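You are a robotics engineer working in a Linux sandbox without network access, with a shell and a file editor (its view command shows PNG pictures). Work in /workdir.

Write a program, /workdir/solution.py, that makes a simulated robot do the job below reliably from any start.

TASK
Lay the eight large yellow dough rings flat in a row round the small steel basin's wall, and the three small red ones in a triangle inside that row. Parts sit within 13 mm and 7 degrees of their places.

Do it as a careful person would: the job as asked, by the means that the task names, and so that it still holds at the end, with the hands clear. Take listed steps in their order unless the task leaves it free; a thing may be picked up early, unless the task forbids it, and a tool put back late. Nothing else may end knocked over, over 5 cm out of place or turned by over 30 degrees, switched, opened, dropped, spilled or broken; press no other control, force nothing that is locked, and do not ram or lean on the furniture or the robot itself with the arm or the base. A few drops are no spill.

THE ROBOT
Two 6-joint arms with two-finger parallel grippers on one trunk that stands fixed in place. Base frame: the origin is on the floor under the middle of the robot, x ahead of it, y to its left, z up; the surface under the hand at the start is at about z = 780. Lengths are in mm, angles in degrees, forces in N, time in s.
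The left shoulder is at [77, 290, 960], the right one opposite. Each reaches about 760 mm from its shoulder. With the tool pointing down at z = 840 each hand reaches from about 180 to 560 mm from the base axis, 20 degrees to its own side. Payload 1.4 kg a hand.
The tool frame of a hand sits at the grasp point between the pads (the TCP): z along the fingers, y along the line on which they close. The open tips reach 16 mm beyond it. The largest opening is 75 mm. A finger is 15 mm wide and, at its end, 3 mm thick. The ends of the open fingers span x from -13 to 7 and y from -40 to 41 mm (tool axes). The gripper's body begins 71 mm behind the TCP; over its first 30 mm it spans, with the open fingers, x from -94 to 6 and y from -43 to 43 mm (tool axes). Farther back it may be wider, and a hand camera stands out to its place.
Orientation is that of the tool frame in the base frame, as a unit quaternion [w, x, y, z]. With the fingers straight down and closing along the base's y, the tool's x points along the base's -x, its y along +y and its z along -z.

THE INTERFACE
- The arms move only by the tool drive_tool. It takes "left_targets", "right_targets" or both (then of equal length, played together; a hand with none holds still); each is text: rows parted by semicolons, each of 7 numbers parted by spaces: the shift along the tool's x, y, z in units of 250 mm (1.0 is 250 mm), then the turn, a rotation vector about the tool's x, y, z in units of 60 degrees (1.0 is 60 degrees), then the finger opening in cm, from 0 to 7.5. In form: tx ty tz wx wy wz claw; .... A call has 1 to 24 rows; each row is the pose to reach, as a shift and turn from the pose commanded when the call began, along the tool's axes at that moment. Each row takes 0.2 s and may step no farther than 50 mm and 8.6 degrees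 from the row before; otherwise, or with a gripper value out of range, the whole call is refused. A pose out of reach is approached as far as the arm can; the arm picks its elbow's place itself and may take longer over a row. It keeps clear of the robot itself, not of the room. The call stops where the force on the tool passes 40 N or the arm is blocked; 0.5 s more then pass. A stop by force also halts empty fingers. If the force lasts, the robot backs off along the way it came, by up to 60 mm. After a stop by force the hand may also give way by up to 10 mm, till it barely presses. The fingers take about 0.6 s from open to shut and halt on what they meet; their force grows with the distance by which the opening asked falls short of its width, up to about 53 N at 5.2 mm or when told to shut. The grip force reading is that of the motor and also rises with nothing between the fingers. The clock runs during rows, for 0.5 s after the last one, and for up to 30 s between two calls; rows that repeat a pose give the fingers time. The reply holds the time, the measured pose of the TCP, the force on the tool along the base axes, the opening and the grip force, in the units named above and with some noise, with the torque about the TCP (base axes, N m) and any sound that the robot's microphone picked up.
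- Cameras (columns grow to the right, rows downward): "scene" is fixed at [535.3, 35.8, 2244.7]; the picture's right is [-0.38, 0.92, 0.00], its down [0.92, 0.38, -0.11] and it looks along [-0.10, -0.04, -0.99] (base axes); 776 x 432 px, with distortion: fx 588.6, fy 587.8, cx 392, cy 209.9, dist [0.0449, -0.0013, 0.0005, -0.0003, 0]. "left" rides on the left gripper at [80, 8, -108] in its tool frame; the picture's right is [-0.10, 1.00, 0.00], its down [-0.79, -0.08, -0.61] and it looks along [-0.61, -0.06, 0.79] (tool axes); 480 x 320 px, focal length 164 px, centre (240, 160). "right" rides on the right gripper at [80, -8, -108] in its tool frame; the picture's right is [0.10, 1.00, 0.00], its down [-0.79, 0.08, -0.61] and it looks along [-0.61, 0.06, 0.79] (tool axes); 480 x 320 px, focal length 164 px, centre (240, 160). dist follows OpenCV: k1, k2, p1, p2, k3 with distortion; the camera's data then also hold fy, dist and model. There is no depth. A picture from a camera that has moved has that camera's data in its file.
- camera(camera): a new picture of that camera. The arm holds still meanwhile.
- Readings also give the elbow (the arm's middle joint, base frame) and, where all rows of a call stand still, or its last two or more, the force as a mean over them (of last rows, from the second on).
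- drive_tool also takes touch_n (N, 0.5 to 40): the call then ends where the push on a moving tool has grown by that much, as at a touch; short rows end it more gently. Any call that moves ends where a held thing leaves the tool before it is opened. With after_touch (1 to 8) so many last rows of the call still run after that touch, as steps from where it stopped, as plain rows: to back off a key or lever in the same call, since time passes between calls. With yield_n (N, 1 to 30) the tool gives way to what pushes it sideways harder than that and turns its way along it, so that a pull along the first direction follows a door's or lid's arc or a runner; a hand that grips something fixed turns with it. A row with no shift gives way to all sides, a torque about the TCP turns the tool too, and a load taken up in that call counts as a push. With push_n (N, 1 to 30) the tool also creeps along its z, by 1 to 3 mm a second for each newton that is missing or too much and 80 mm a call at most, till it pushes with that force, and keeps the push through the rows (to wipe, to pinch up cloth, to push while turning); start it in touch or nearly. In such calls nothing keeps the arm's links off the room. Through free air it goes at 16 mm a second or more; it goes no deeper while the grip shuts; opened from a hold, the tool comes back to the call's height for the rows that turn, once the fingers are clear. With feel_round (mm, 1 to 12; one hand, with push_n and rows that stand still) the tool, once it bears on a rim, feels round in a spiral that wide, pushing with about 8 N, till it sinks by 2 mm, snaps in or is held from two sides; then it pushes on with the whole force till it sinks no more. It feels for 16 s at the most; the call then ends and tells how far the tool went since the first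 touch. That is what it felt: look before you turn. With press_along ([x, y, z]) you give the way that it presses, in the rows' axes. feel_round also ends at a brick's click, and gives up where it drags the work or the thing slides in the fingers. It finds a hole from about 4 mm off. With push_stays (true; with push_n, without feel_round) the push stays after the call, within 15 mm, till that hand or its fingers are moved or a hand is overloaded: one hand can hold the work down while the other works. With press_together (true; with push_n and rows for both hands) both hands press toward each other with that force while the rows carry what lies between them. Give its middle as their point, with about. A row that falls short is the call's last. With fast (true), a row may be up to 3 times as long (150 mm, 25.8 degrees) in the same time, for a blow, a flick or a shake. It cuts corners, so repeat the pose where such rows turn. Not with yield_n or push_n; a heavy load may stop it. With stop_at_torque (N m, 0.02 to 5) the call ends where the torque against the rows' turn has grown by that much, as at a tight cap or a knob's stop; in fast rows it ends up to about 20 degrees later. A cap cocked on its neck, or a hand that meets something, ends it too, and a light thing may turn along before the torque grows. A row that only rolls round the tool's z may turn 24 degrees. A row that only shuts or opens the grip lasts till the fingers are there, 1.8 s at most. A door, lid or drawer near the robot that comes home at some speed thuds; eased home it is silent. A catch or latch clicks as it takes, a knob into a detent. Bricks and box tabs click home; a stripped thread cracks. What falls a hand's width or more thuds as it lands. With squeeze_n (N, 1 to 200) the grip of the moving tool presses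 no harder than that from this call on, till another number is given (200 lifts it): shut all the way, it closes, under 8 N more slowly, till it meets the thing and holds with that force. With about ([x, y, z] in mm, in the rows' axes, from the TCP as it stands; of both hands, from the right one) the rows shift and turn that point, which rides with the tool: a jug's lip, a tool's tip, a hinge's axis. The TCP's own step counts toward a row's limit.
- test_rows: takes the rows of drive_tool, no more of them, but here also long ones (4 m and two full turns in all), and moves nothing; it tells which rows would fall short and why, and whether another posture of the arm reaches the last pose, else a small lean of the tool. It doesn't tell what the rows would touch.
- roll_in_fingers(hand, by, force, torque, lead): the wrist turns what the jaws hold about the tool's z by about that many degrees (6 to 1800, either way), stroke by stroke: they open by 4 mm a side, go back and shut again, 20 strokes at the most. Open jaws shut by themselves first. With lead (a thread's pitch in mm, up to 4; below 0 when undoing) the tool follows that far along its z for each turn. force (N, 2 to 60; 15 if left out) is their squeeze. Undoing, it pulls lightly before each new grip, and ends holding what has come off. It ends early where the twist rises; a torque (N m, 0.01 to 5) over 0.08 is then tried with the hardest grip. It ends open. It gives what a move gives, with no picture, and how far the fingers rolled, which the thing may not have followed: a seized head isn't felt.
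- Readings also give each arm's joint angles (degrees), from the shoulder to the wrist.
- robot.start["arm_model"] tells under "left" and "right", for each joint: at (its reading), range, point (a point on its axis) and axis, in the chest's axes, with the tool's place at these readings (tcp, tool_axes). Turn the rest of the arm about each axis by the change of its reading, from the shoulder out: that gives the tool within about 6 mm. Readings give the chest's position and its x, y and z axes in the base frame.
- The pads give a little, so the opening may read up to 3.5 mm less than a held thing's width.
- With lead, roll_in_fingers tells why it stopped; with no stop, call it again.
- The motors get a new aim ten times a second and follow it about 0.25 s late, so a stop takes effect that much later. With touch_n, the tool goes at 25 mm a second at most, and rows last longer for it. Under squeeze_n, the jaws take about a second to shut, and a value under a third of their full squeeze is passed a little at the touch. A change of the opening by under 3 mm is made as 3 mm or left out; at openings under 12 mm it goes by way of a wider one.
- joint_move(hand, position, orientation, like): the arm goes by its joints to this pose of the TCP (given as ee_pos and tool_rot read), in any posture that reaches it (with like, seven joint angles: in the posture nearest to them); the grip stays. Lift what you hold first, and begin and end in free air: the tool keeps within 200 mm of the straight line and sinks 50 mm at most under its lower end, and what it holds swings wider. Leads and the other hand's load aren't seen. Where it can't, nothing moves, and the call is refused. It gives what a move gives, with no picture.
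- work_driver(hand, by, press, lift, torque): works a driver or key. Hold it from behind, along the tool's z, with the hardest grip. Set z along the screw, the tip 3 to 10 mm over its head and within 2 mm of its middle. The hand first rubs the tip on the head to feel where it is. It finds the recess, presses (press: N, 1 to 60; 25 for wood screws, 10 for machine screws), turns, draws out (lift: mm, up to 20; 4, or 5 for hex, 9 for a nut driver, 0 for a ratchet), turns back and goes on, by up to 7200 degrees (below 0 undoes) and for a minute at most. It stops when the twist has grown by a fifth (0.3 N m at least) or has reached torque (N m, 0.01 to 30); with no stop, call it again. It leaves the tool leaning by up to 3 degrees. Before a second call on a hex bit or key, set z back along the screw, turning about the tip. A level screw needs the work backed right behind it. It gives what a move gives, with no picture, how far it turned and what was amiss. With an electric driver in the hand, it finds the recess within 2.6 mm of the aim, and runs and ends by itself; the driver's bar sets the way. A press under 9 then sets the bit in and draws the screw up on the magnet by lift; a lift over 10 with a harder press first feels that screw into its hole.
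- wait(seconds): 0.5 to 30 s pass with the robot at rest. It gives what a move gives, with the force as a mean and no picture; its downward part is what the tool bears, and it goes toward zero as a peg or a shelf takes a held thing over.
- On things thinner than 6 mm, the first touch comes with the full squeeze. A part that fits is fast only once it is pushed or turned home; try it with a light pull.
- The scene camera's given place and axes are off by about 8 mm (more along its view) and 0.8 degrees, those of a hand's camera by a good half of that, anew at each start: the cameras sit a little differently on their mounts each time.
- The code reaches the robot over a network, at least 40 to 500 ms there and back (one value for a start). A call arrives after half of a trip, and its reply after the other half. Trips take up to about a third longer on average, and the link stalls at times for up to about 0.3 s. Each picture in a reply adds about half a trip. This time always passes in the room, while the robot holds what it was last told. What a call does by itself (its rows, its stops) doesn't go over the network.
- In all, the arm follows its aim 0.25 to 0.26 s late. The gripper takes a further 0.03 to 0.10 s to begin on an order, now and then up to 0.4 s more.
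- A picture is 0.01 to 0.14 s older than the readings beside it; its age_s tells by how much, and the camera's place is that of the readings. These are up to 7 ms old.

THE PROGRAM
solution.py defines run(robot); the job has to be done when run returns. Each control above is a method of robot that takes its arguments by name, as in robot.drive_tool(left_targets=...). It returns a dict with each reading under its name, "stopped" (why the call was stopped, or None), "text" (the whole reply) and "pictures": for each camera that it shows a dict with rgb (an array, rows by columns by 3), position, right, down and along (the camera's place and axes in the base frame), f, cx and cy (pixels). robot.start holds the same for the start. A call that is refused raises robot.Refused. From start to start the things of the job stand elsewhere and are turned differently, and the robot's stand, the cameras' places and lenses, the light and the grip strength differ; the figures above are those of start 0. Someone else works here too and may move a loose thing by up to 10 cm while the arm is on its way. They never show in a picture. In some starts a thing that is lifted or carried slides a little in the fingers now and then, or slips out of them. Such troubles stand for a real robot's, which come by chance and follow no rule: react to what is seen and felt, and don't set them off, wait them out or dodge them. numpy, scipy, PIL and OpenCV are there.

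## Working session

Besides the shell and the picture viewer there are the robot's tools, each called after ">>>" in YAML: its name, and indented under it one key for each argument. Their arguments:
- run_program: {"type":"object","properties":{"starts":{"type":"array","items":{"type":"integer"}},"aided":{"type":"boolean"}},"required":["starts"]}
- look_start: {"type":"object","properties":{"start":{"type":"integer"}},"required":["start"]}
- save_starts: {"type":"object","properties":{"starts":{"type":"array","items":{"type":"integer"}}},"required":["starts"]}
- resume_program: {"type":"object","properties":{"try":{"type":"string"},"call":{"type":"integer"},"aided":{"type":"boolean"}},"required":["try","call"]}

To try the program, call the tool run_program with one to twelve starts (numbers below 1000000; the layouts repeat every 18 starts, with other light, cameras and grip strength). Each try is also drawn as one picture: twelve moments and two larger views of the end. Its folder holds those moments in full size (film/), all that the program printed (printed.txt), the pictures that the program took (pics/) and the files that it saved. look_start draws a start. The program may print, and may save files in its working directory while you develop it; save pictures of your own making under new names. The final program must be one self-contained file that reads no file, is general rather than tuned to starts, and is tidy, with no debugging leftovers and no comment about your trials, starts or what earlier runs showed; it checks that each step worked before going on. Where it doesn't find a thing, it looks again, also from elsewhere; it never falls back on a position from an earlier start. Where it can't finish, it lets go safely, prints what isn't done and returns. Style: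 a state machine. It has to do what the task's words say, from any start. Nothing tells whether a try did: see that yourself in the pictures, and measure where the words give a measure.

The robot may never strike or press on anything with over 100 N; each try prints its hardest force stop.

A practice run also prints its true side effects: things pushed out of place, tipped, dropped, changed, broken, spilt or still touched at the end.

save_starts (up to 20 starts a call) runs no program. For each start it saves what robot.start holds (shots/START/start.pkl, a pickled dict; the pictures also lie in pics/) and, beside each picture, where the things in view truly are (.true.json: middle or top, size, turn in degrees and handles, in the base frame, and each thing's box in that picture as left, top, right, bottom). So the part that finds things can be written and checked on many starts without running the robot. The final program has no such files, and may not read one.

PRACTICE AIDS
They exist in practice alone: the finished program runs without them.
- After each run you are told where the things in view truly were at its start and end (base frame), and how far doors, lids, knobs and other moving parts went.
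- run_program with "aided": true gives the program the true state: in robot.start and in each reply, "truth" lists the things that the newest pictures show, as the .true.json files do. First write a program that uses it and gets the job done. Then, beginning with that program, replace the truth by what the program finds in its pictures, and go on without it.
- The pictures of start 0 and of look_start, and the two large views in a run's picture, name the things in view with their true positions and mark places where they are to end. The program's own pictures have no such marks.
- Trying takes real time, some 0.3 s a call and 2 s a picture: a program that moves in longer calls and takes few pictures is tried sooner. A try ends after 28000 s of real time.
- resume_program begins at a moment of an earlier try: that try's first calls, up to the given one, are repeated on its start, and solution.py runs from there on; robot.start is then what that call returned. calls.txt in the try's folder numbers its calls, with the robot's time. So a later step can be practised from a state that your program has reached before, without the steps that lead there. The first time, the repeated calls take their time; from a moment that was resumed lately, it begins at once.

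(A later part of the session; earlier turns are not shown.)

```bash
cd /workdir; cat dev/p2_arm.py
```

```text
# ---------------------------------------------------------------------------- the arms

JOINTS = [0, 1, 3, 4, 5, 6]                   # of the seven readings; the third is a dummy
ELBOW, ROLL = 2, 5
TRAVEL_Z = 842.0                              # fingertips and rings pass over the basin from here up
ASKED_STEP, STEP = 2.1, 2.8                   # the fingers' shortest step: as it is asked for, and as it is made
FELT = 0.45                                   # N: the least squeeze that tells of a ring
TOUCH = 2.0                                   # N: a push that ends a careful move
SIZE_TRUST = {"steel": 0.6, "yellow": 0.55, "red": 0.18}      # in the distance that a thing's size tells of


class Stopped(Exception):
    """The robot ended a move early."""


class Slipping(Stopped):
    """The robot took the held thing for lost; a light grip may set that off, too."""


class Touch(Stopped):
    """A careful move has met something."""


def posture(azimuth, pitch, yaw, roll):
    """The tool's axes for the angles of the arm's plane and of the wrist."""
    return about(2, azimuth) @ about(1, pitch) @ about(0, yaw) @ about(2, roll) @ DOWNWARD


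def wrist_angles(azimuth, rotation):
    """The inverse of posture: pitch, yaw and roll."""
    m = about(2, -azimuth) @ rotation @ DOWNWARD
    return np.degrees([np.arctan2(m[..., 0, 2], m[..., 2, 2]), -np.arcsin(np.clip(m[..., 1, 2], -1, 1)),
                       np.arctan2(m[..., 1, 0], m[..., 1, 1])])


def upward(rotation):
    """The steepest way up that keeps a ring midway between the fingers."""
    return unit(UP - rotation[:, 1] * rotation[2, 1])


def phasor(degrees):
    return np.exp(1j * np.radians(degrees))


class Kinematics:
    """An arm that swings about the vertical, pitches thrice, yaws and rolls.

    Points in the arm's plane are complex numbers: height + 1j * distance from the base.
    """

    def __init__(self, start, side):
        model = start["arm_model"][side]
        chest, origin = np.array(start["chest axes"]), np.array(start["chest position"])
        points = np.array(model["point"])[JOINTS] @ chest + origin
        axes = np.array(model["axis"])[JOINTS] @ chest
        tool = Rotation.from_matrix((np.array(model["tool_axes"]) @ chest).T).as_matrix()
        wrist = points[5] + axes[5] * ((points[4] - points[5]) @ axes[5])
        outward = unit(np.cross(axes[1], UP))
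        self.base = at_height(points[0], 0.0)
        self.wrist = (wrist - np.array(model["tcp"]) @ chest - origin) @ tool
        chain = (np.vstack([points[1:4], wrist]) - self.base) @ (UP + 1j * outward)
        upper, fore, link = np.diff(chain)
        pitch, yaw, roll = wrist_angles(bearing(outward), tool)
        self.shoulder, self.upper, self.fore = chain[0], abs(upper), abs(fore)
        self.link = link / phasor(pitch)
        # The angles of the plane, the links and the wrist are gearing @ joints + zero.
        self.gearing = np.diag(np.sign([axes[0] @ UP, 1, 1, 1, axes[4] @ outward, axes[5] @ UP]))
        self.gearing[[2, 3, 3], [1, 1, 2]] = 1
        angles = np.r_[bearing(outward), np.angle([upper, fore], deg=True), pitch, yaw, roll]
        self.zero = angles - self.gearing @ np.array(model["at"])[JOINTS]
        self.limits = np.array(model["range"])[JOINTS].T
        self.limits[0, ELBOW] = self.zero[1] - self.zero[2] + 7       # just short of straight

    def forward(self, joints):
        azimuth, upper, fore, pitch, yaw, roll = (joints @ self.gearing.T + self.zero).T
        rotation = posture(azimuth, pitch, yaw, roll)
        wrist = self.shoulder + self.upper * phasor(upper) + self.fore * phasor(fore) + self.link * phasor(pitch)
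        place = self.base + heading(azimuth) * wrist.imag[..., None] + UP * wrist.real[..., None]
        return place - rotation @ self.wrist, rotation

    def inverse(self, position, rotation, least_bend=0.0):
        """The joints for tool poses; out of reach, the arm points at them with the least bend."""
        wrist = position + rotation @ self.wrist - self.base
        azimuth = bearing(wrist)
        pitch, yaw, roll = wrist_angles(azimuth, rotation)
        span = wrist[..., 2] + 1j * norm(wrist[..., :2]) - self.shoulder - self.link * phasor(pitch)
        cosine = (abs(span) ** 2 - self.upper ** 2 - self.fore ** 2) / (2 * self.upper * self.fore)
        bend = np.maximum(np.degrees(np.arccos(np.clip(cosine, -1, 1))), least_bend)
        upper = np.angle(span / (self.upper + self.fore * phasor(bend)), deg=True)
        return self.joints_for(np.stack([azimuth, upper, upper + bend, pitch, yaw, roll], -1))

    def joints_for(self, angles):
        return (angles - self.zero) @ np.linalg.inv(self.gearing).T

    def outreach(self, joints):
        """How far the wrist is held out from the shoulder."""
        _, upper, fore, *_ = self.gearing @ joints + self.zero
        return (self.upper * phasor(upper) + self.fore * phasor(fore)).imag

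    def margins(self, joints):
        return np.minimum(joints - self.limits[0], self.limits[1] - joints)

    def room(self, joints):
        """The gap between the hand and the robot's own body."""
        position, rotation = self.forward(joints)
        balls = position[..., None, :] + BALLS @ rotation.swapaxes(-1, -2)
        to_plate, to_base = norm(np.maximum(abs(balls) - PLATE, 0)), apart(balls, self.base) - BASE_RADIUS
        return (np.minimum(to_plate, to_base) - BALL_RADII).min(-1)

    def between(self, first, last):
        """Joints that ease the tool from one pose to another, straight in height and radius."""
        (start, end), turns = self.forward(np.array([first, last]))
        angle = max(np.degrees(norm(turn_vector(turns[0].T @ turns[1]))), abs(last - first)[[0, ROLL]].max())
        count = int(np.ceil(max(norm(end - start) / 26, angle / 5))) + 1
        part = 0.5 - 0.5 * np.cos(np.pi * np.arange(1, count + 1) / count)
        plain = first + np.outer(part, last - first)
        ends = np.array([(bearing(p - self.base), apart(p, self.base), p[2]) for p in (start, end)])
        azimuth, radius, height = (ends[0] + np.outer(part, ends[1] - ends[0])).T
        places = self.base + heading(azimuth) * radius[:, None] + np.outer(height, UP)
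        exact = self.inverse(places, self.forward(plain)[1])
        return np.where((self.margins(exact) > 0).all(1)[:, None], exact, plain)


class Arm:
    """An arm with its hand and camera, corrected for joint friction and for crooked readings."""
    FRICTION = np.array([0.5, 0.37, 1.0, 1.13, 0.9, 0.82])    # by how much a moving motor trails its aim
    SAG = np.array([0.0, 0.0, 0.21, 0.0, 0.0, 0.0])           # and by how much its load drags it on
    PER_MM = np.outer([0.0033, 0.0007], np.eye(6)[1])         # both grow with the arm's outreach
    PLAY = np.array([0.2, 0.06, 0.04, 0.08, 0.1, 0.05])       # by how much a link trails its motor
    SPREAD = np.array([2.5, 2.5, 2.5, 2.5, 2.5, 3.0, 25.0, 25.0, 4.0])    # of offsets and shift

    def __init__(self, robot, side, arms):
        self.robot, self.side, self.arms = robot, side, arms
        self.kinematics = Kinematics(robot.start, side)
        self.aim = self.motors(robot.start)   # the joints of the commanded pose
        self.read(robot.start)
        self.opening = min(self.width, 75.0)
        self.forget()
        view = View(robot.start["pictures"][side])
        position, rotation = self.pose()
        self.mount = self.given_mount = (view.position - position) @ rotation
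        self.mount_axes = rotation.T @ view.axes
        self.tip_rays = {-1: [], 1: []}       # from the camera to each fingertip, in the tool frame
        self.parked = False
        self.gripped = self.held = None       # the ring in the tool frame: as taken, and as last seen

    # Poses

    def motors(self, reply):
        rotation = Rotation.from_quat(np.roll(reply[self.side + "_tool_rot"], -1)).as_matrix()
        return self.kinematics.inverse(np.array(reply[self.side + "_ee_pos"]), rotation)

    def settle(self, motors):
        self.joints = motors - self.PLAY * np.clip((self.aim - motors) / 0.15, -1, 1)

    def read(self, reply):
        self.settle(self.motors(reply))
        self.width = reply[self.side + "_gripper_width"]
        self.squeeze = reply[self.side + "_gripper_force"]
        if reply["stopped"]:                  # then both arms are told to stay where they are
            for arm in self.arms:
                arm.aim = arm.motors(reply)
            reason = reply["stopped"]
            raise (Slipping if "left the tool" in reason else Touch if "as was asked" in reason else Stopped)(reason)

    def pose(self):
        position, rotation = self.kinematics.forward(self.joints + self.offsets)
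        return position + self.shift, rotation

    def solve(self, position, rotation):
        return self.kinematics.inverse(position - self.shift, rotation, 12.0) - self.offsets

    def strain(self, position, rotation):
        """A cost for poses near the end of the arm's reach or near the robot's body; infinite beyond."""
        joints = self.solve(position, rotation)
        margins, room = self.kinematics.margins(joints), self.kinematics.room(joints)
        cost = excess([10, 10, 28, 10, 10, 10] - margins, np.array([5, 5, 8, 5, 5, 8])).sum(-1) + excess(25 - room, 8)
        return np.where((margins > [4, 4, 12, 3, 4, 4]).all(-1) & (room > 10), cost, np.inf)

    def overhang(self, rotation):
        """How far the fingertips, or the ring that they hold, reach below the TCP."""
        lowest = (fingertips(self.opening) @ rotation[2]).min()
        if self.held:
            ring = self.held.carried(np.zeros(3), rotation)
            lowest = min(lowest, ring.centre[2] - ring.radius * norm(ring.normal[:2]) - TUBE)
        return -lowest

    def over(self, place, rotation, gap):
        """Where the TCP is when the held ring hangs over a place, with this gap under all."""
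        return at_height(place - rotation @ self.held.centre, place[2] - TUBE + gap + self.overhang(rotation))

    def tucked(self, azimuth):
        """Joints with the hand drawn in high above the table."""
        return self.kinematics.joints_for(np.array([azimuth, 8.0, 84.0, 0.0, 0.0, 0.0]))

    def azimuth(self, joints):
        return (self.kinematics.gearing @ joints + self.kinematics.zero)[0]

    # Moves

    def lag(self, joints, way):
        """How far the aims have to be ahead of joints that turn this way (signs)."""
        friction, sag = [self.FRICTION, self.SAG] + self.PER_MM * self.kinematics.outreach(joints)
        return way * (friction + self.PLAY) - sag

    def drive(self, aims, openings, **options):
        """Give the robot a row for each aim (joints) and opening."""
        openings = np.broadcast_to(openings, len(aims))
        for i in range(0, len(aims), 24):
            origin, frame = self.kinematics.forward(self.aim)
            positions, rotations = self.kinematics.forward(np.array(aims[i:i + 24]))
            rows = np.column_stack([(positions - origin) @ frame / 250,
                                    np.degrees(turn_vector(frame.T @ rotations)) / 60, openings[i:i + 24] / 10])
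            text = "; ".join(" ".join(f"{value:.6f}" for value in row) for row in rows)
            reply = self.robot.drive_tool(**{self.side + "_targets": text}, **options)
            self.aim, self.opening = aims[i:i + 24][-1], openings[i:i + 24][-1]
            self.read(reply)
            if "out of reach" in reply["text"]:       # the robot has then set the commanded pose back
                motors = self.motors(reply)
                self.aim = motors + np.clip(self.aim - motors, self.lag(motors, -1), self.lag(motors, 1))
                break

    def glide(self, aims, stride=46.0, **options):
        """Pass through the aims in rows of at most this stride, and come to rest."""
        rows = []
        for first, last in zip([self.aim, *aims], aims):
            (start, end), turns = self.kinematics.forward(np.array([first, last]))
            angle = np.degrees(norm(turn_vector(turns[0].T @ turns[1])))
            rows.extend(np.linspace(first, last, int(max(norm(end - start) / stride, angle / 8)) + 2)[1:])
        self.drive(rows + [rows[-1]] * 2, self.opening, **options)

    def lead(self, path):
        """The aims that lead each joint along a path by as much as it trails."""
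        aims, aim, reached, way = [], self.aim, self.joints, np.zeros(6, int)
        for joints in path:
            moving = abs(joints - reached) > 0.08
            new_way = np.where(moving, np.sign(joints - reached), way).astype(int)
            if (new_way != way).any() and not way.all():      # take up the slack before setting off
                aim = np.where(new_way != way, reached + self.lag(reached, new_way), aim)
                aims.append(aim)
            aim = np.where(moving, joints + self.lag(joints, new_way), aim)
            aims.append(aim)
            reached, way = np.where(moving, joints, reached), new_way
        return aims

    def follow(self, goals, stride=46.0):
        """Move through the goals (joints); whether a slip was real is left to the next look."""
        for _ in range(8):
            path = [self.joints]
            for goal in np.clip(goals, *self.kinematics.limits):
                path.extend(self.kinematics.between(path[-1], goal))
            with suppress(Slipping):
                self.glide(self.lead(path[1:]), stride)
                break
        reached, wanted = self.kinematics.forward(np.array([self.joints, path[-1]]))[0]
        if norm(wanted - reached) > 25:
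            raise Stopped("the hand fell short of its goal")

    def travel(self, position, rotation):
        """Go to a pose at travelling height, from another such pose or from the parking place."""
        goal = self.solve(position, rotation)
        goals = [self.tucked(self.azimuth(goal)), goal] if self.parked else [goal]
        self.parked = False
        self.follow(goals)

    def hover(self, position, rotation):
        self.travel(at_height(position, TRAVEL_Z + self.overhang(rotation)), rotation)

    def descent(self, position, rotation):
        """Joints for a lower pose, pitched a little if that spares the shoulder and elbow from turning back."""
        pitches = np.arange(-3, 3.1, 0.25)
        axis = heading(self.azimuth(self.joints) + 90)
        goals = self.solve(position, turn(np.outer(np.radians(pitches), axis)) @ rotation)
        onward = (goals - self.joints)[:, 1:4] * (1, 1, -1)
        cost = excess(abs(pitches), 1.5) + excess((0.7, 1.2, 1.0) - onward, np.array([0.5, 1.0, 1.0])).sum(1)
        return np.clip(goals[np.argmin(cost)], *self.kinematics.limits)

    def lower(self, position, rotation):
        self.follow([self.descent(position, rotation)])

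    def touch_down(self, position, rotation, beyond):
        """Creep down to a pose and a little beyond, then cease to push; tells whether the hand met something."""
        end, stopped_at = position - beyond * upward(rotation), np.inf
        for _ in range(4):
            aims = self.lead([self.descent(end, rotation)])
            try:
                self.glide(aims[:1])          # taking up the slack would pass for a touch
                self.glide(aims[-1:], 2.5, touch_n=TOUCH)
            except (Touch, Slipping):
                height = self.pose()[0][2]
                dbg("    stop at %.1f" % (height - position[2]))  #DBG
                if height < position[2] + 4 or height > stopped_at - 1:
                    break
                stopped_at = height
            else:
                with suppress(Slipping):
                    self.glide([self.joints + self.lag(self.joints, 0)])
                break
        return self.pose()[0][2] > end[2] + 2.5

    def rise(self):
        """Go straight up to travelling height."""
        position, rotation = self.pose()
        self.follow([self.solve(at_height(position, max(position[2], TRAVEL_Z + self.overhang(rotation))), rotation)])

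    def park(self):
        """Swing out of the scene camera's view; the move by joints also sets the commanded pose anew."""
        if self.parked:
            return
        self.follow([self.tucked(self.azimuth(self.joints))])
        goal = self.tucked(75.0 * np.sign(self.kinematics.base[1]))
        position, rotation = self.kinematics.forward(goal)
        reply = self.robot.joint_move(hand=self.side, position=position.tolist(),
                                      orientation=np.roll(Rotation.from_matrix(rotation).as_quat(), 1).tolist(),
                                      like=np.insert(goal, 2, 0.0).tolist())
        self.aim = goal
        self.read(reply)
        self.parked = True

    # The fingers

    def open(self, opening):
        with suppress(Slipping):
            self.drive([self.aim], opening)
        dbg("    fingers %.1f -> %.1f / %.1f" % (opening, self.width, self.squeeze))  #DBG

    def take(self, ring, grip):
        """Close on a ring (in the tool frame) in short steps: longer ones overshoot and dent it."""
        self.open(grip + 2 * STEP)
        for _ in range(3):
            if self.width > grip + STEP / 2:
                self.open(self.width - ASKED_STEP)
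        self.opening = self.width
        self.gripped = self.held = ring

    def let_go(self, opening):
        self.gripped = self.held = None
        self.open(opening)
        self.rise()

    # The camera

    def look(self):
        """A picture, posed in the table's frame, with the hand itself masked."""
        view = View(self.robot.camera(camera=self.side)["pictures"][self.side])
        rotation = view.axes @ self.mount_axes.T
        self.settle(self.kinematics.inverse(view.position - rotation @ self.given_mount, rotation))
        position, rotation = self.pose()
        view.position, view.axes = position + rotation @ self.mount, rotation @ self.mount_axes
        parts = [corners(((-30, 9), np.array([-1, 1]) * max(48, self.width / 2 + 28), (-100, -66)))]
        for side in (-1, 1):
            parts += [finger(self.width, side)[:11], finger(self.width, side)[10:]]
        for part in parts:
            view.hide(position + part @ rotation.T)
        return view

    def check_held(self, view):
        """See how the ring now sits in the fingers, and mask it; tells whether it is seen or felt."""
        position, rotation = self.pose()
        guess = self.gripped.carried(position, rotation)
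        round_again = view.unsquashed(guess.centre, rotation[:, 1], self.width / (guess.width + 0.6))
        seen = locate_ring(round_again, guess, 10.0, (4, 4, 2), 10.0)
        dbg_held(self, self.gripped, seen)  #DBG
        found = seen and norm(seen.centre - guess.centre) < 18 and abs((seen.centre - position) @ rotation[:, 1]) < 3.5
        if found and seen.quality > 0.6:
            seen = seen.in_tool(position, rotation)
            shift, ray = seen.centre - self.gripped.centre, unit(seen.centre - self.mount)
            along = ray * (shift @ ray)       # this shows only in the ring's size
            pivot = shrink(np.cross(self.gripped.normal, seen.normal) * (0, 1, 0), np.radians(5))
            self.held = Ring(seen.kind, seen.centre - along + shrink(along, 2), turn(pivot) @ self.gripped.normal)
        ring = self.held.carried(position, rotation)
        around = spokes(ring.normal, 24)
        coloured = view.sample(view.maps[ring.kind], view.project(ring.centre + ring.radius * around)) > 0.5
        view.hide(ring.centre + ring.width / 2 * around, 4)
        return found or coloured.mean() > 0.2 or self.squeeze > FELT

    @staticmethod
    def wide_tip(side):
        return (FINGERTIP + (0, 37.5, 0)) * (1, side, 1)

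    def sight_fingertips(self, wide):
        """Find the fingertips in a picture taken wide open, against one taken nearly shut."""
        self.open(12.0)
        narrow = self.look()
        position, rotation = self.pose()
        for side, rays in self.tip_rays.items():
            ray = find_fingertip(wide, narrow, position + rotation @ self.wide_tip(side))
            if ray is not None:
                rays.append(ray @ rotation)

    def fit_mount(self):
        """Place the camera on the hand where the rays to both fingertips meet."""
        matrix, pull = np.eye(3) / 400, self.given_mount / 400
        for side, rays in self.tip_rays.items():
            if rays:
                ray = unit(np.median(rays, 0))
                across = np.eye(3) - np.outer(ray, ray)
                matrix, pull = matrix + across, pull + across @ self.wide_tip(side)
        self.mount = np.linalg.solve(matrix, pull)

    def knows_fingertips(self):
        """Whether most sightings of each fingertip, and at least two, agree."""
        return all(rays and np.sum(angle_between(unit(np.median(rays, 0)), np.array(rays)) < 0.3) >= 2
                   for rays in self.tip_rays.values())

    def note(self, view, seen, place):
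        """Remember that what the view shows as seen (a ring or the rim) lies at place on the table."""
        point = (seen.centre - view.position) @ view.axes
        distance, along = norm(point), np.outer(unit(point), unit(point))
        sideways, lengthways = 1.5 + distance / 300, 1 + distance ** 2 / (18000 * SIZE_TRUST[seen.kind])
        self.landmarks.append((self.joints, point, (np.eye(3) - along) / sideways + along / lengthways, place.copy()))

    def note_level(self, view, rim, place):
        """Remember that the rim, which the view shows as a whole, is level: its axis runs straight up."""
        point = (rim.centre + 3000 * rim.normal - view.position) @ view.axes
        self.landmarks.append((self.joints, point, np.eye(3) / (3000 * np.radians(0.45)), place + 3000 * UP))

    def note_touch(self, height):
        """Remember that the lower fingertip stands on a surface of this height."""
        position, rotation = self.pose()
        tips = fingertips(self.width)
        tip, up = tips[np.argmin(tips @ rotation[2])], rotation[2] @ self.mount_axes
        self.landmarks.append((self.joints, (tip - self.mount) @ self.mount_axes, np.outer(up, up) / 1.2,
                               at_height(position + rotation @ tip, height)))

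    def anchor(self, view, seen, place):
        """Shift the arm's frame, till the next refit, so that what is seen comes to lie at place."""
        ray, shift = seen.centre - view.position, place - seen.centre
        shift -= ray * (1 - SIZE_TRUST[seen.kind]) * shift[2] / ray[2]
        self.shift, view.position = self.shift + shift, view.position + shift

    def forget(self):
        self.offsets, self.shift = np.zeros(6), np.zeros(3)       # from the readings to the table
        self.landmarks = []                   # (joints, point in the camera's frame, weights, place on the table)

    def refit(self):
        """Fit the joints' offsets and the shift to all landmarks."""
        if not self.landmarks:
            return
        joints, points, weights, places = map(np.array, zip(*self.landmarks))

        def misfits(x):
            position, rotation = self.kinematics.forward(joints + x[:6])
            in_tool = np.einsum("ni,nij->nj", places - position - x[6:], rotation)
            error = (in_tool - self.mount) @ self.mount_axes - points
            return np.r_[np.einsum("nij,nj->ni", weights, error).ravel(), x / self.SPREAD]

        fit = least_squares(misfits, np.r_[self.offsets, self.shift], loss="soft_l1", x_scale=self.SPREAD)
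        self.offsets, self.shift = fit.x[:6], fit.x[6:]
```

```bash
cd /workdir; cat dev/p3_plan.py
```

```text
# ---------------------------------------------------------------------------- the table

def opened(mask, size):
    """A mask without its parts that are narrower than so many cells."""
    return ndimage.binary_opening(mask, np.ones((size, size)))


def cells_of(mask):
    return np.argwhere(mask)[:, ::-1].astype(np.int32)


class Table:
    """What a scene picture shows: the basin, the boards, the rings and any other things."""

    def __init__(self, view, basin):
        self.basin = basin                    # the middle of its rim
        self.phase = dict.fromkeys(COUNT, 0.0)            # how the row and the triangle are turned
        grid = self.grid = Grid(*WORKSPACE)
        yellowness, redness, light = (np.nan_to_num(grid.resample(view, image, BOARD_Z))
                                      for image in (view.yellowness, view.redness, view.rgb[..., 1]))
        cloth = (yellowness > view.cloth - 0.13) & (abs(redness) < 0.1)
        redness -= np.median(redness[cloth])
        cloth &= (redness > -0.03) | (light > 0.8 * np.median(light[cloth]))
        top = np.zeros(cloth.shape, np.uint8)
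        cv2.fillConvexPoly(top, cv2.convexHull(cells_of(opened(cloth, 7))), 1)
        self.top = top == 1
        covered = self.top & ~cloth & (apart(grid.xy, basin[:2]) > RIM_RADIUS + 10) & (redness < 0.3)

        wood = opened(covered & (redness > 0.04) & (yellowness < view.cloth - 0.1), 4)
        grain = ndimage.gaussian_gradient_magnitude(light, 1) / (light + 1)
        labels, count = ndimage.label(wood)
        boards = np.zeros(wood.shape, np.uint8)
        for label in range(1, count + 1):
            part = labels == label
            box = cv2.minAreaRect(cells_of(part))
            plain = np.median(grain[part]) < 0.032
            if plain and min(box[1]) * grid.CELL > 60 and part.sum() > 0.45 * np.prod(box[1]):
                cv2.fillConvexPoly(boards, np.int32(np.round(16 * cv2.boxPoints(box))), 1, shift=4)
        outside, inside = (ndimage.distance_transform_edt(boards == value) for value in (0, 1))
        self.off_board = ndimage.gaussian_filter((outside - inside) * grid.CELL, 1.5)
        others = opened(covered & (self.off_board > 8), 15) | (light == 0)      # or what is out of sight
        self.others = ndimage.binary_dilation(others, iterations=12)

        self.rings = []
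        view.allow_for_glare(basin)
        for ring in find_rings(view, grid, self.resting, (30, 30, 1.5), 6.0):
            if self.lacks(ring.kind):
                self.rings.append(self.resting(ring.kind, ring.centre))

    def inherit(self, earlier):
        """Take over what was known of the rings that have not moved, or that this picture misses."""
        for old in earlier.rings:
            ring = self.ring_at(old.kind, old.centre, 18)
            if ring:
                ring.tries, ring.failed = max(ring.tries, old.tries), old.failed
                if apart(ring.centre, old.centre) < 8:
                    ring.examined, ring.faulty = old.examined, old.faulty
                if ring.examined:
                    ring.centre[2], ring.normal = old.centre[2], old.normal
            elif self.lacks(old.kind):
                self.rings.append(replace(old, guessed=True))
        for kind, phase in earlier.phase.items():
            centres = [ring.centre for ring in self.rings if ring.kind == kind and self.holds(ring.centre)]
            self.phase[kind] = max([phase] + [bearing(centre - self.basin) for centre in centres], key=lambda turned:
                                   sum(apart(self.places(kind, turned), c).min() < TOLERANCE for c in centres))

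    def take_in(self, seen):
        """Bring the rings on the boards up to date with those that a hand camera has seen."""
        for ring in seen:
            if self.holds(ring.centre):       # the steel mirrors rings that aren't there
                continue
            known = self.ring_at(ring.kind, ring.centre, 12)
            if known:
                known.centre = at_height(ring.centre, known.centre[2])
            else:
                self.rings.append(self.resting(ring.kind, ring.centre))

    def ring_at(self, kind, point, within):
        return next((ring for ring in self.rings if ring.kind == kind and apart(ring.centre, point) < within), None)

    def lacks(self, kind):
        return sum(ring.kind == kind for ring in self.rings) < COUNT[kind]

    def holds(self, point):
        """Whether a point lies over the basin."""
        return apart(point, self.basin) < RIM_RADIUS

    def resting(self, kind, point):
        """A ring as it would lie at a point: flat, or leaning on a board's edge."""
        point = at_height(point, TABLE_Z + TUBE)
        beyond = self.grid.look_up(self.off_board, point)
        if self.holds(point):
            return Ring(kind, at_height(point, FLOOR_Z + TUBE))
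        if beyond < 0:
            return Ring(kind, at_height(point, BOARD_Z + TUBE))
        if beyond > RADIUS[kind] + 2:
            return Ring(kind, point)
        around = spokes(UP, 12)
        away = unit(self.grid.look_up(self.off_board, point + 8 * around) @ around)
        lean = np.arctan2(BOARD_Z - TABLE_Z, RADIUS[kind] + beyond)
        return Ring(kind, point + UP * RADIUS[kind] * np.sin(lean), UP * np.cos(lean) + away * np.sin(lean))

    def seat(self, ring, normal):
        """Set how a ring leans, and with that how high its middle lies."""
        by_edge = abs(self.grid.look_up(self.off_board, ring.centre)) < ring.width / 2 + 4
        propped = by_edge or self.gaps(ring.kind, ring.centre, ring).min() < 0
        if angle_between(normal, UP) < FLAT[ring.kind] or not propped:
            ring.normal, base = UP, self.height(ring.centre + 8 * spokes(UP, 4)).max()
        else:
            ring.normal, base = normal, self.height(ring.centre + ring.radius * unit(at_height(normal, 0)))
        ring.centre = at_height(ring.centre, base + TUBE + ring.radius * norm(ring.normal[:2]))
        ring.examined = True

    def height(self, points):
        """Of the floor, board or cloth under points."""
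        outside = np.where(self.grid.look_up(self.off_board, points) < 3, BOARD_Z, TABLE_Z)
        return np.where(self.holds(points), FLOOR_Z, outside)

    def wall_distance(self, points):
        """From points to the basin's wall, taken in a section through its middle."""
        foot, top = np.array([FLOOR_RADIUS + RIM_TUBE, FLOOR_Z]), np.array([RIM_RADIUS, RIM_Z])
        offset = np.stack([apart(points, self.basin), points[..., 2]], -1) - foot
        part = np.clip(offset @ (top - foot) / np.sum((top - foot) ** 2), 0, 1)
        return norm(offset - part[..., None] * (top - foot)) - RIM_TUBE

    def hides(self, eyes, points):
        """Whether the basin's wall or the robot's mounting plate stands between cameras and points."""
        rays = (eyes - points) / (eyes - points)[..., 2:]
        at_rim, at_plate = (points + rays * (z - points[..., 2:]) for z in (RIM_Z, PLATE[2]))
        return (self.holds(at_rim) != self.holds(points)) | (at_plate[..., 0] < PLATE[0])

    def places(self, kind, phase=None):
        """Where the rings of a kind belong."""
        angles = (self.phase[kind] if phase is None else phase) + 360 * np.arange(COUNT[kind]) / COUNT[kind]
        return at_height(self.basin, FLOOR_Z + TUBE) + PATTERN[kind] * heading(angles)

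    def is_placed(self, ring):
        return not ring.faulty and apart(self.places(ring.kind), ring.centre).min() < TOLERANCE

    def is_doubtful(self, ring):
        """Whether a ring should lie in its place, but is unseen, or may rest on the wall or on another."""
        wall, *others = self.gaps(ring.kind, ring.centre, ring)
        return self.is_placed(ring) and not ring.examined and (ring.guessed or min(wall + 3, *others, 1) < 0.5)

    def shows(self, point):
        """Whether the middle of the basin or of a ring is at a point."""
        return any(apart(point, middle) < 6 for middle in [self.basin] + [ring.centre for ring in self.rings])

    def free_places(self, kind):
        """The places that still want a ring, the farthest from the robot first."""
        placed = [ring for ring in self.rings if ring.kind == kind and self.is_placed(ring)]
        free = [place for place in self.places(kind) if all(apart(place, ring.centre) > TOLERANCE for ring in placed)]
        return sorted(free, key=lambda place: -norm(place[:2]))

    def gaps(self, kind, points, but=None):
        """For a ring at each point: its gap to the basin's wall (first) and to each other ring."""
        outer = RADIUS[kind] + TUBE
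        wall = np.where(self.holds(points), FLOOR_RADIUS - outer - apart(points, self.basin), 50.0)
        return np.array([wall] + [apart(points, ring.centre) - outer - ring.radius - TUBE
                                  for ring in self.rings if ring is not but])

    def roomiest(self, kind, place, but=None):
        """The point near a place that leaves a ring room all round, and its least gap."""
        steps = np.arange(-6, 6.1, 0.5)
        shifts = corners((steps, steps, [0]))
        shifts = shifts[norm(shifts) <= 6]
        gaps = self.gaps(kind, place + shifts, but)
        best = np.argmin(excess(1 - gaps[0], 1) + excess(3 - gaps[1:], 1).sum(0) + excess(norm(shifts), 2))
        return place + shifts[best], gaps[:, best].min()

    def lets_slide(self, shift):
        """Whether the basin can slide by a shift without meeting anything or leaving the table's top."""
        if not self.grid.look_up(self.top, self.basin + shift + FLOOR_RADIUS * spokes(UP, 36)).all():
            return False
        rim = self.basin + (RIM_RADIUS + RIM_TUBE) * spokes(UP, 72)
        swept = rim[(rim - self.basin) @ shift > 0] + np.multiply.outer(np.linspace(0.1, 1, 10), shift)[:, None]
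        swept = swept[apart(swept, self.basin) > RIM_RADIUS + 6]
        return not (np.any(self.grid.look_up(self.off_board, swept) < 0) or self.grid.look_up(self.others, swept).any()
                    or any(np.any(apart(swept, ring.centre) < ring.width / 2 + 3) for ring in self.rings))

    def spare_spots(self, kind, but=None):
        """Points on the bare boards and in the basin where a ring can be laid aside."""
        cells = self.grid.xy[::12, ::12][self.off_board[::12, ::12] < -RADIUS[kind] - 8]
        spots = [at_height(cell, BOARD_Z + TUBE) for cell in cells]
        spots += [at_height(self.basin, FLOOR_Z + TUBE) + shift
                  for shift in np.vstack([np.zeros(3), 30 * spokes(UP, 6), 60 * spokes(UP, 12)])]
        return [spot for spot in spots if self.gaps(kind, spot, but).min() > 8]


# ---------------------------------------------------------------------------- planning

REACH = 570.0                                 # from an arm's base; beyond it the hand leans too far to see well
DETOUR_COST = 6.0                             # of laying a ring down on the way
CLOSING, SLANT, _ = corners((np.arange(0, 360, 6), np.arange(-45, 46, 5), [0])).T
POSTURES = about(2, CLOSING) @ about(1, SLANT) @ DOWNWARD     # all with the fingertips level


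@dataclass
class Grips:
    """Ways for a hand to hold a ring across its width; each field has one entry for each way."""
    rotation: np.ndarray
    position: np.ndarray
    normal: np.ndarray                        # the ring's normal in the tool frame
    cost: np.ndarray

    def __getitem__(self, index):
        return Grips(*(values[index] for values in vars(self).values()))

    def best(self, count):
        order = np.argsort(self.cost)[:count]
        return self[order[np.isfinite(self.cost[order])]]


def approach_opening(table, ring):
    return ring.width + (8 if table.holds(ring.centre) else 16)


def find_grips(arm, table, ring, picking, but, pinch_x=PINCH_X):
    """The ways to take a ring where it lies, or to lay one there; but is the ring that moves."""
    rotation = turn(unit(np.cross(UP, ring.normal)) * np.radians(ring.tilt)) @ POSTURES
    opening = approach_opening(table, ring) if picking else GRIP[ring.kind] + 3

    # The fingers go as far past the middle of the strand as the surface under them lets them.
    ends = np.vstack([fingertips(opening), fingertips(GRIP[ring.kind])]) - (pinch_x, 0, TIP_Z)
    ends = ring.centre + ends @ rotation.swapaxes(1, 2)
    surface = np.maximum(table.height(ends), ring.centre[2] - TUBE if ring.tilt < 10 else TABLE_Z)
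    depth = np.minimum((ends[..., 2] - surface).min(1) / np.maximum(-rotation[:, 2, 2], 0.1), 6.0)
    position = ring.centre - rotation[:, :, 0] * pinch_x - rotation[:, :, 2] * (TIP_Z - depth)[:, None]

    normal = ring.normal @ rotation
    eye = position + rotation @ arm.mount
    grazing = angle_between(unit(eye - ring.centre), UP)
    cost = excess(angle_between(-rotation[:, :, 2], UP), 30) + excess(grazing - 54, 5)
    if picking:
        cost += excess(abs(SLANT), 35) + excess(4 - depth, 2)
        cost += excess(angle_between(normal, unit(arm.mount - FINGERTIP)) - 45, 14)
        cost += 10 * table.hides(eye[:, None] + 15 * UP, ring.centre + ring.radius * spokes(ring.normal, 8)).mean(1)
        cost += sum(4 * (angle_between(rotation[:, :, 0], side) < 25) for side in ring.failed)
    cost[(depth < (0.5 if picking else -3)) | (grazing > 72)] = np.inf
    above = position + (TRAVEL_Z + TUBE - ring.centre[2]) * UP
    cost += np.maximum(arm.strain(position, rotation), arm.strain(above, rotation))
    grips = Grips(rotation, position, normal, cost).best(600)

    hand = np.vstack([finger(opening, -1).reshape(-1, 3), finger(opening, 1).reshape(-1, 3),
                      lattice(BODY), lattice(CAMERA), corners(WRIST)])
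    points = grips.position[:, None] + hand @ grips.rotation.swapaxes(1, 2)
    tips, upper = points[:, hand[:, 2] > -10], points[:, hand[:, 2] < -10]
    clear = (upper[..., 2] - table.height(upper)).min(1)
    if apart(ring.centre, table.basin) < RIM_RADIUS + 150:
        bulk = points[:, hand[:, 2] < -60]    # this stays above the rim
        over_rim = np.maximum(bulk[..., 2] - RIM_Z - 5, apart(bulk, table.basin) - RIM_RADIUS - 20)
        clear = np.min([clear, table.wall_distance(points).min(1), over_rim.min(1)], 0)
    for other in table.rings:
        if other is not but and apart(other.centre, ring.centre) < 100:
            clear = np.minimum(clear, other.distance(tips).min(1))
    over_others = table.grid.look_up(table.others, points[:, ::4]).sum(1)
    grips.cost += np.where(clear > 0, excess(7 - clear, 2.5), np.inf) + np.sqrt(4 * over_others)
    return grips.best(300)


def pair_up(picks, drops):
    """The cheapest pick for any of the drops, and that cost; a ring keeps its slant in the fingers."""
    if not len(picks.cost) or not len(drops.cost):
        return None, np.inf
    slant = np.degrees(np.arccos(np.clip(picks.normal @ drops.normal.T, -1, 1)))
    cost = picks.cost[:, None] + drops.cost + np.where(slant < 42, excess(slant, 12), np.inf)
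    best = np.argmin(cost.min(1))
    return picks[best], cost[best].min()


@dataclass
class Transfer:
    """A ring's way to a place."""
    arm: Arm
    ring: Ring
    place: np.ndarray
    grip: Grips
    cost: float


def cheapest(transfers):
    best = min(transfers, key=lambda transfer: transfer.cost, default=None)
    return best if best and np.isfinite(best.cost) else None


def plan_transfer(arms, table, rings, place):
    """The best transfer of one of these rings to a place, or to a spot on the way there; or None.

    With place None, the ring is only to be laid aside.
    """
    kind, moved = rings[0].kind, rings[0] if len(rings) == 1 else None
    picks = {(arm, ring): find_grips(arm, table, ring, True, ring) for arm in arms for ring in rings}

    def grips_at(point, picking):
        return {arm: find_grips(arm, table, Ring(kind, point), picking, moved) for arm in arms}

    def transfers_to(point, drops, extra):
        for (arm, ring), ways in picks.items():
            grip, cost = pair_up(ways, drops[arm])
            yield Transfer(arm, ring, point, grip, cost + extra + 2 * ring.tries * (moved is None))

    options = []
    if place is not None:
        drops = grips_at(place, False)
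        options = list(transfers_to(place, drops, 0.0))
        if cheapest(options) and cheapest(options).cost < DETOUR_COST + 1:
            return cheapest(options)
    spots = [spot for spot in table.spare_spots(kind, moved) if all(apart(spot, r.centre) > 20 for r in rings)]
    spots = [spot for spot in spots if place is not None or not table.holds(spot)]
    shared = sorted(spots, key=lambda spot: max(apart(spot, arm.kinematics.base) for arm in arms))[:6]
    for spot in shared + sorted(spots, key=lambda spot: apart(spot, rings[0].centre))[:3]:
        onward = 0.0
        if place is not None:
            onward = min(pair_up(ways, drops[arm])[1] for arm, ways in grips_at(spot, True).items())
        options += transfers_to(spot, grips_at(spot, False), onward + DETOUR_COST)
    return cheapest(options)


def plan_drop(arm, table, place):
    """The tool's axes for laying the held ring flat at a place, or None."""
    drops = find_grips(arm, table, Ring(arm.held.kind, place), False, None, arm.held.centre[0])
    drops.cost += excess(angle_between(drops.normal, arm.held.normal), 12)
    return next(iter(drops.best(1).rotation), None)


def farthest(arms, points):
    """How far the remotest of some points is from the nearer arm."""
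    return np.min([apart(points, arm.kinematics.base + arm.shift) for arm in arms], 0).max(-1)


def plan_pull(arms, table):
    """The shift that best brings the basin's far places within easy reach, or None."""
    shifts = (np.arange(20, 151, 10)[:, None, None] * heading(np.arange(110, 251, 5))).reshape(-1, 3)
    places = table.places("yellow")
    reach = farthest(arms, places + shifts[:, None])
    order = np.argsort(excess(reach - REACH + 25, 10) + excess(norm(shifts), 45))
    gains = shifts[order][reach[order] < farthest(arms, places) - 15]
    return next(filter(table.lets_slide, gains), None)


def plan_slide(arms, table, shift):
    """An arm, the tool's axes and the TCP's stroke that slide the basin by the near side of its wall."""
    way, pulling = unit(shift), shift[0] < 0
    clear, touching = (82.0, 112.0) if pulling else (-154.0, -122.0)
    stroke = at_height(table.basin, RIM_Z + 3) + np.outer([clear, touching + norm(shift)], way)
    slants = np.arange(10, 36, 5)
    rotations = about(2, bearing(-way if pulling else way)) @ about(1, -slants) @ DOWNWARD
    costs = np.array([excess(abs(slants - 18), 10) + sum(arm.strain(point, rotations) for point in (*stroke, *stroke + 40 * UP))
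                      for arm in arms])
    side, slant = np.unravel_index(np.argmin(costs), costs.shape)
    return (arms[side], rotations[slant], stroke) if np.isfinite(costs.min()) else None


def viewpoint(arm, table, point, roll, distance=270.0):
    """A pose from which the hand camera sees a point just beyond the fingers, or None."""
    pitch, yaw, turned = corners((np.arange(-40, 21, 5), np.arange(-30, 31, 10), roll + np.arange(-60, 61, 20))).T
    rotation = posture(bearing(point - arm.kinematics.base), pitch, yaw, turned)
    sight = arm.mount + distance * arm.mount_axes @ unit(np.array([0, -0.27, 1]))
    position = point - rotation @ sight
    slant = angle_between(rotation @ (arm.mount - sight), UP)
    cost = arm.strain(position, rotation) + excess(slant, 20) + excess(abs(turned - roll), 25) + excess(abs(yaw), 25)
    lowest = position[:, 2] + (rotation[:, 2] @ fingertips(75.0).T).min(1)
    cost[lowest < TRAVEL_Z] = np.inf
    if table:
        hand = position[:, None] + np.vstack([corners(BODY), corners(CAMERA)]) @ rotation.swapaxes(1, 2)
        cost += table.grid.look_up(table.others, hand).sum(1)
    best = np.argmin(cost)
    return (position[best], rotation[best]) if np.isfinite(cost[best]) else None
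```

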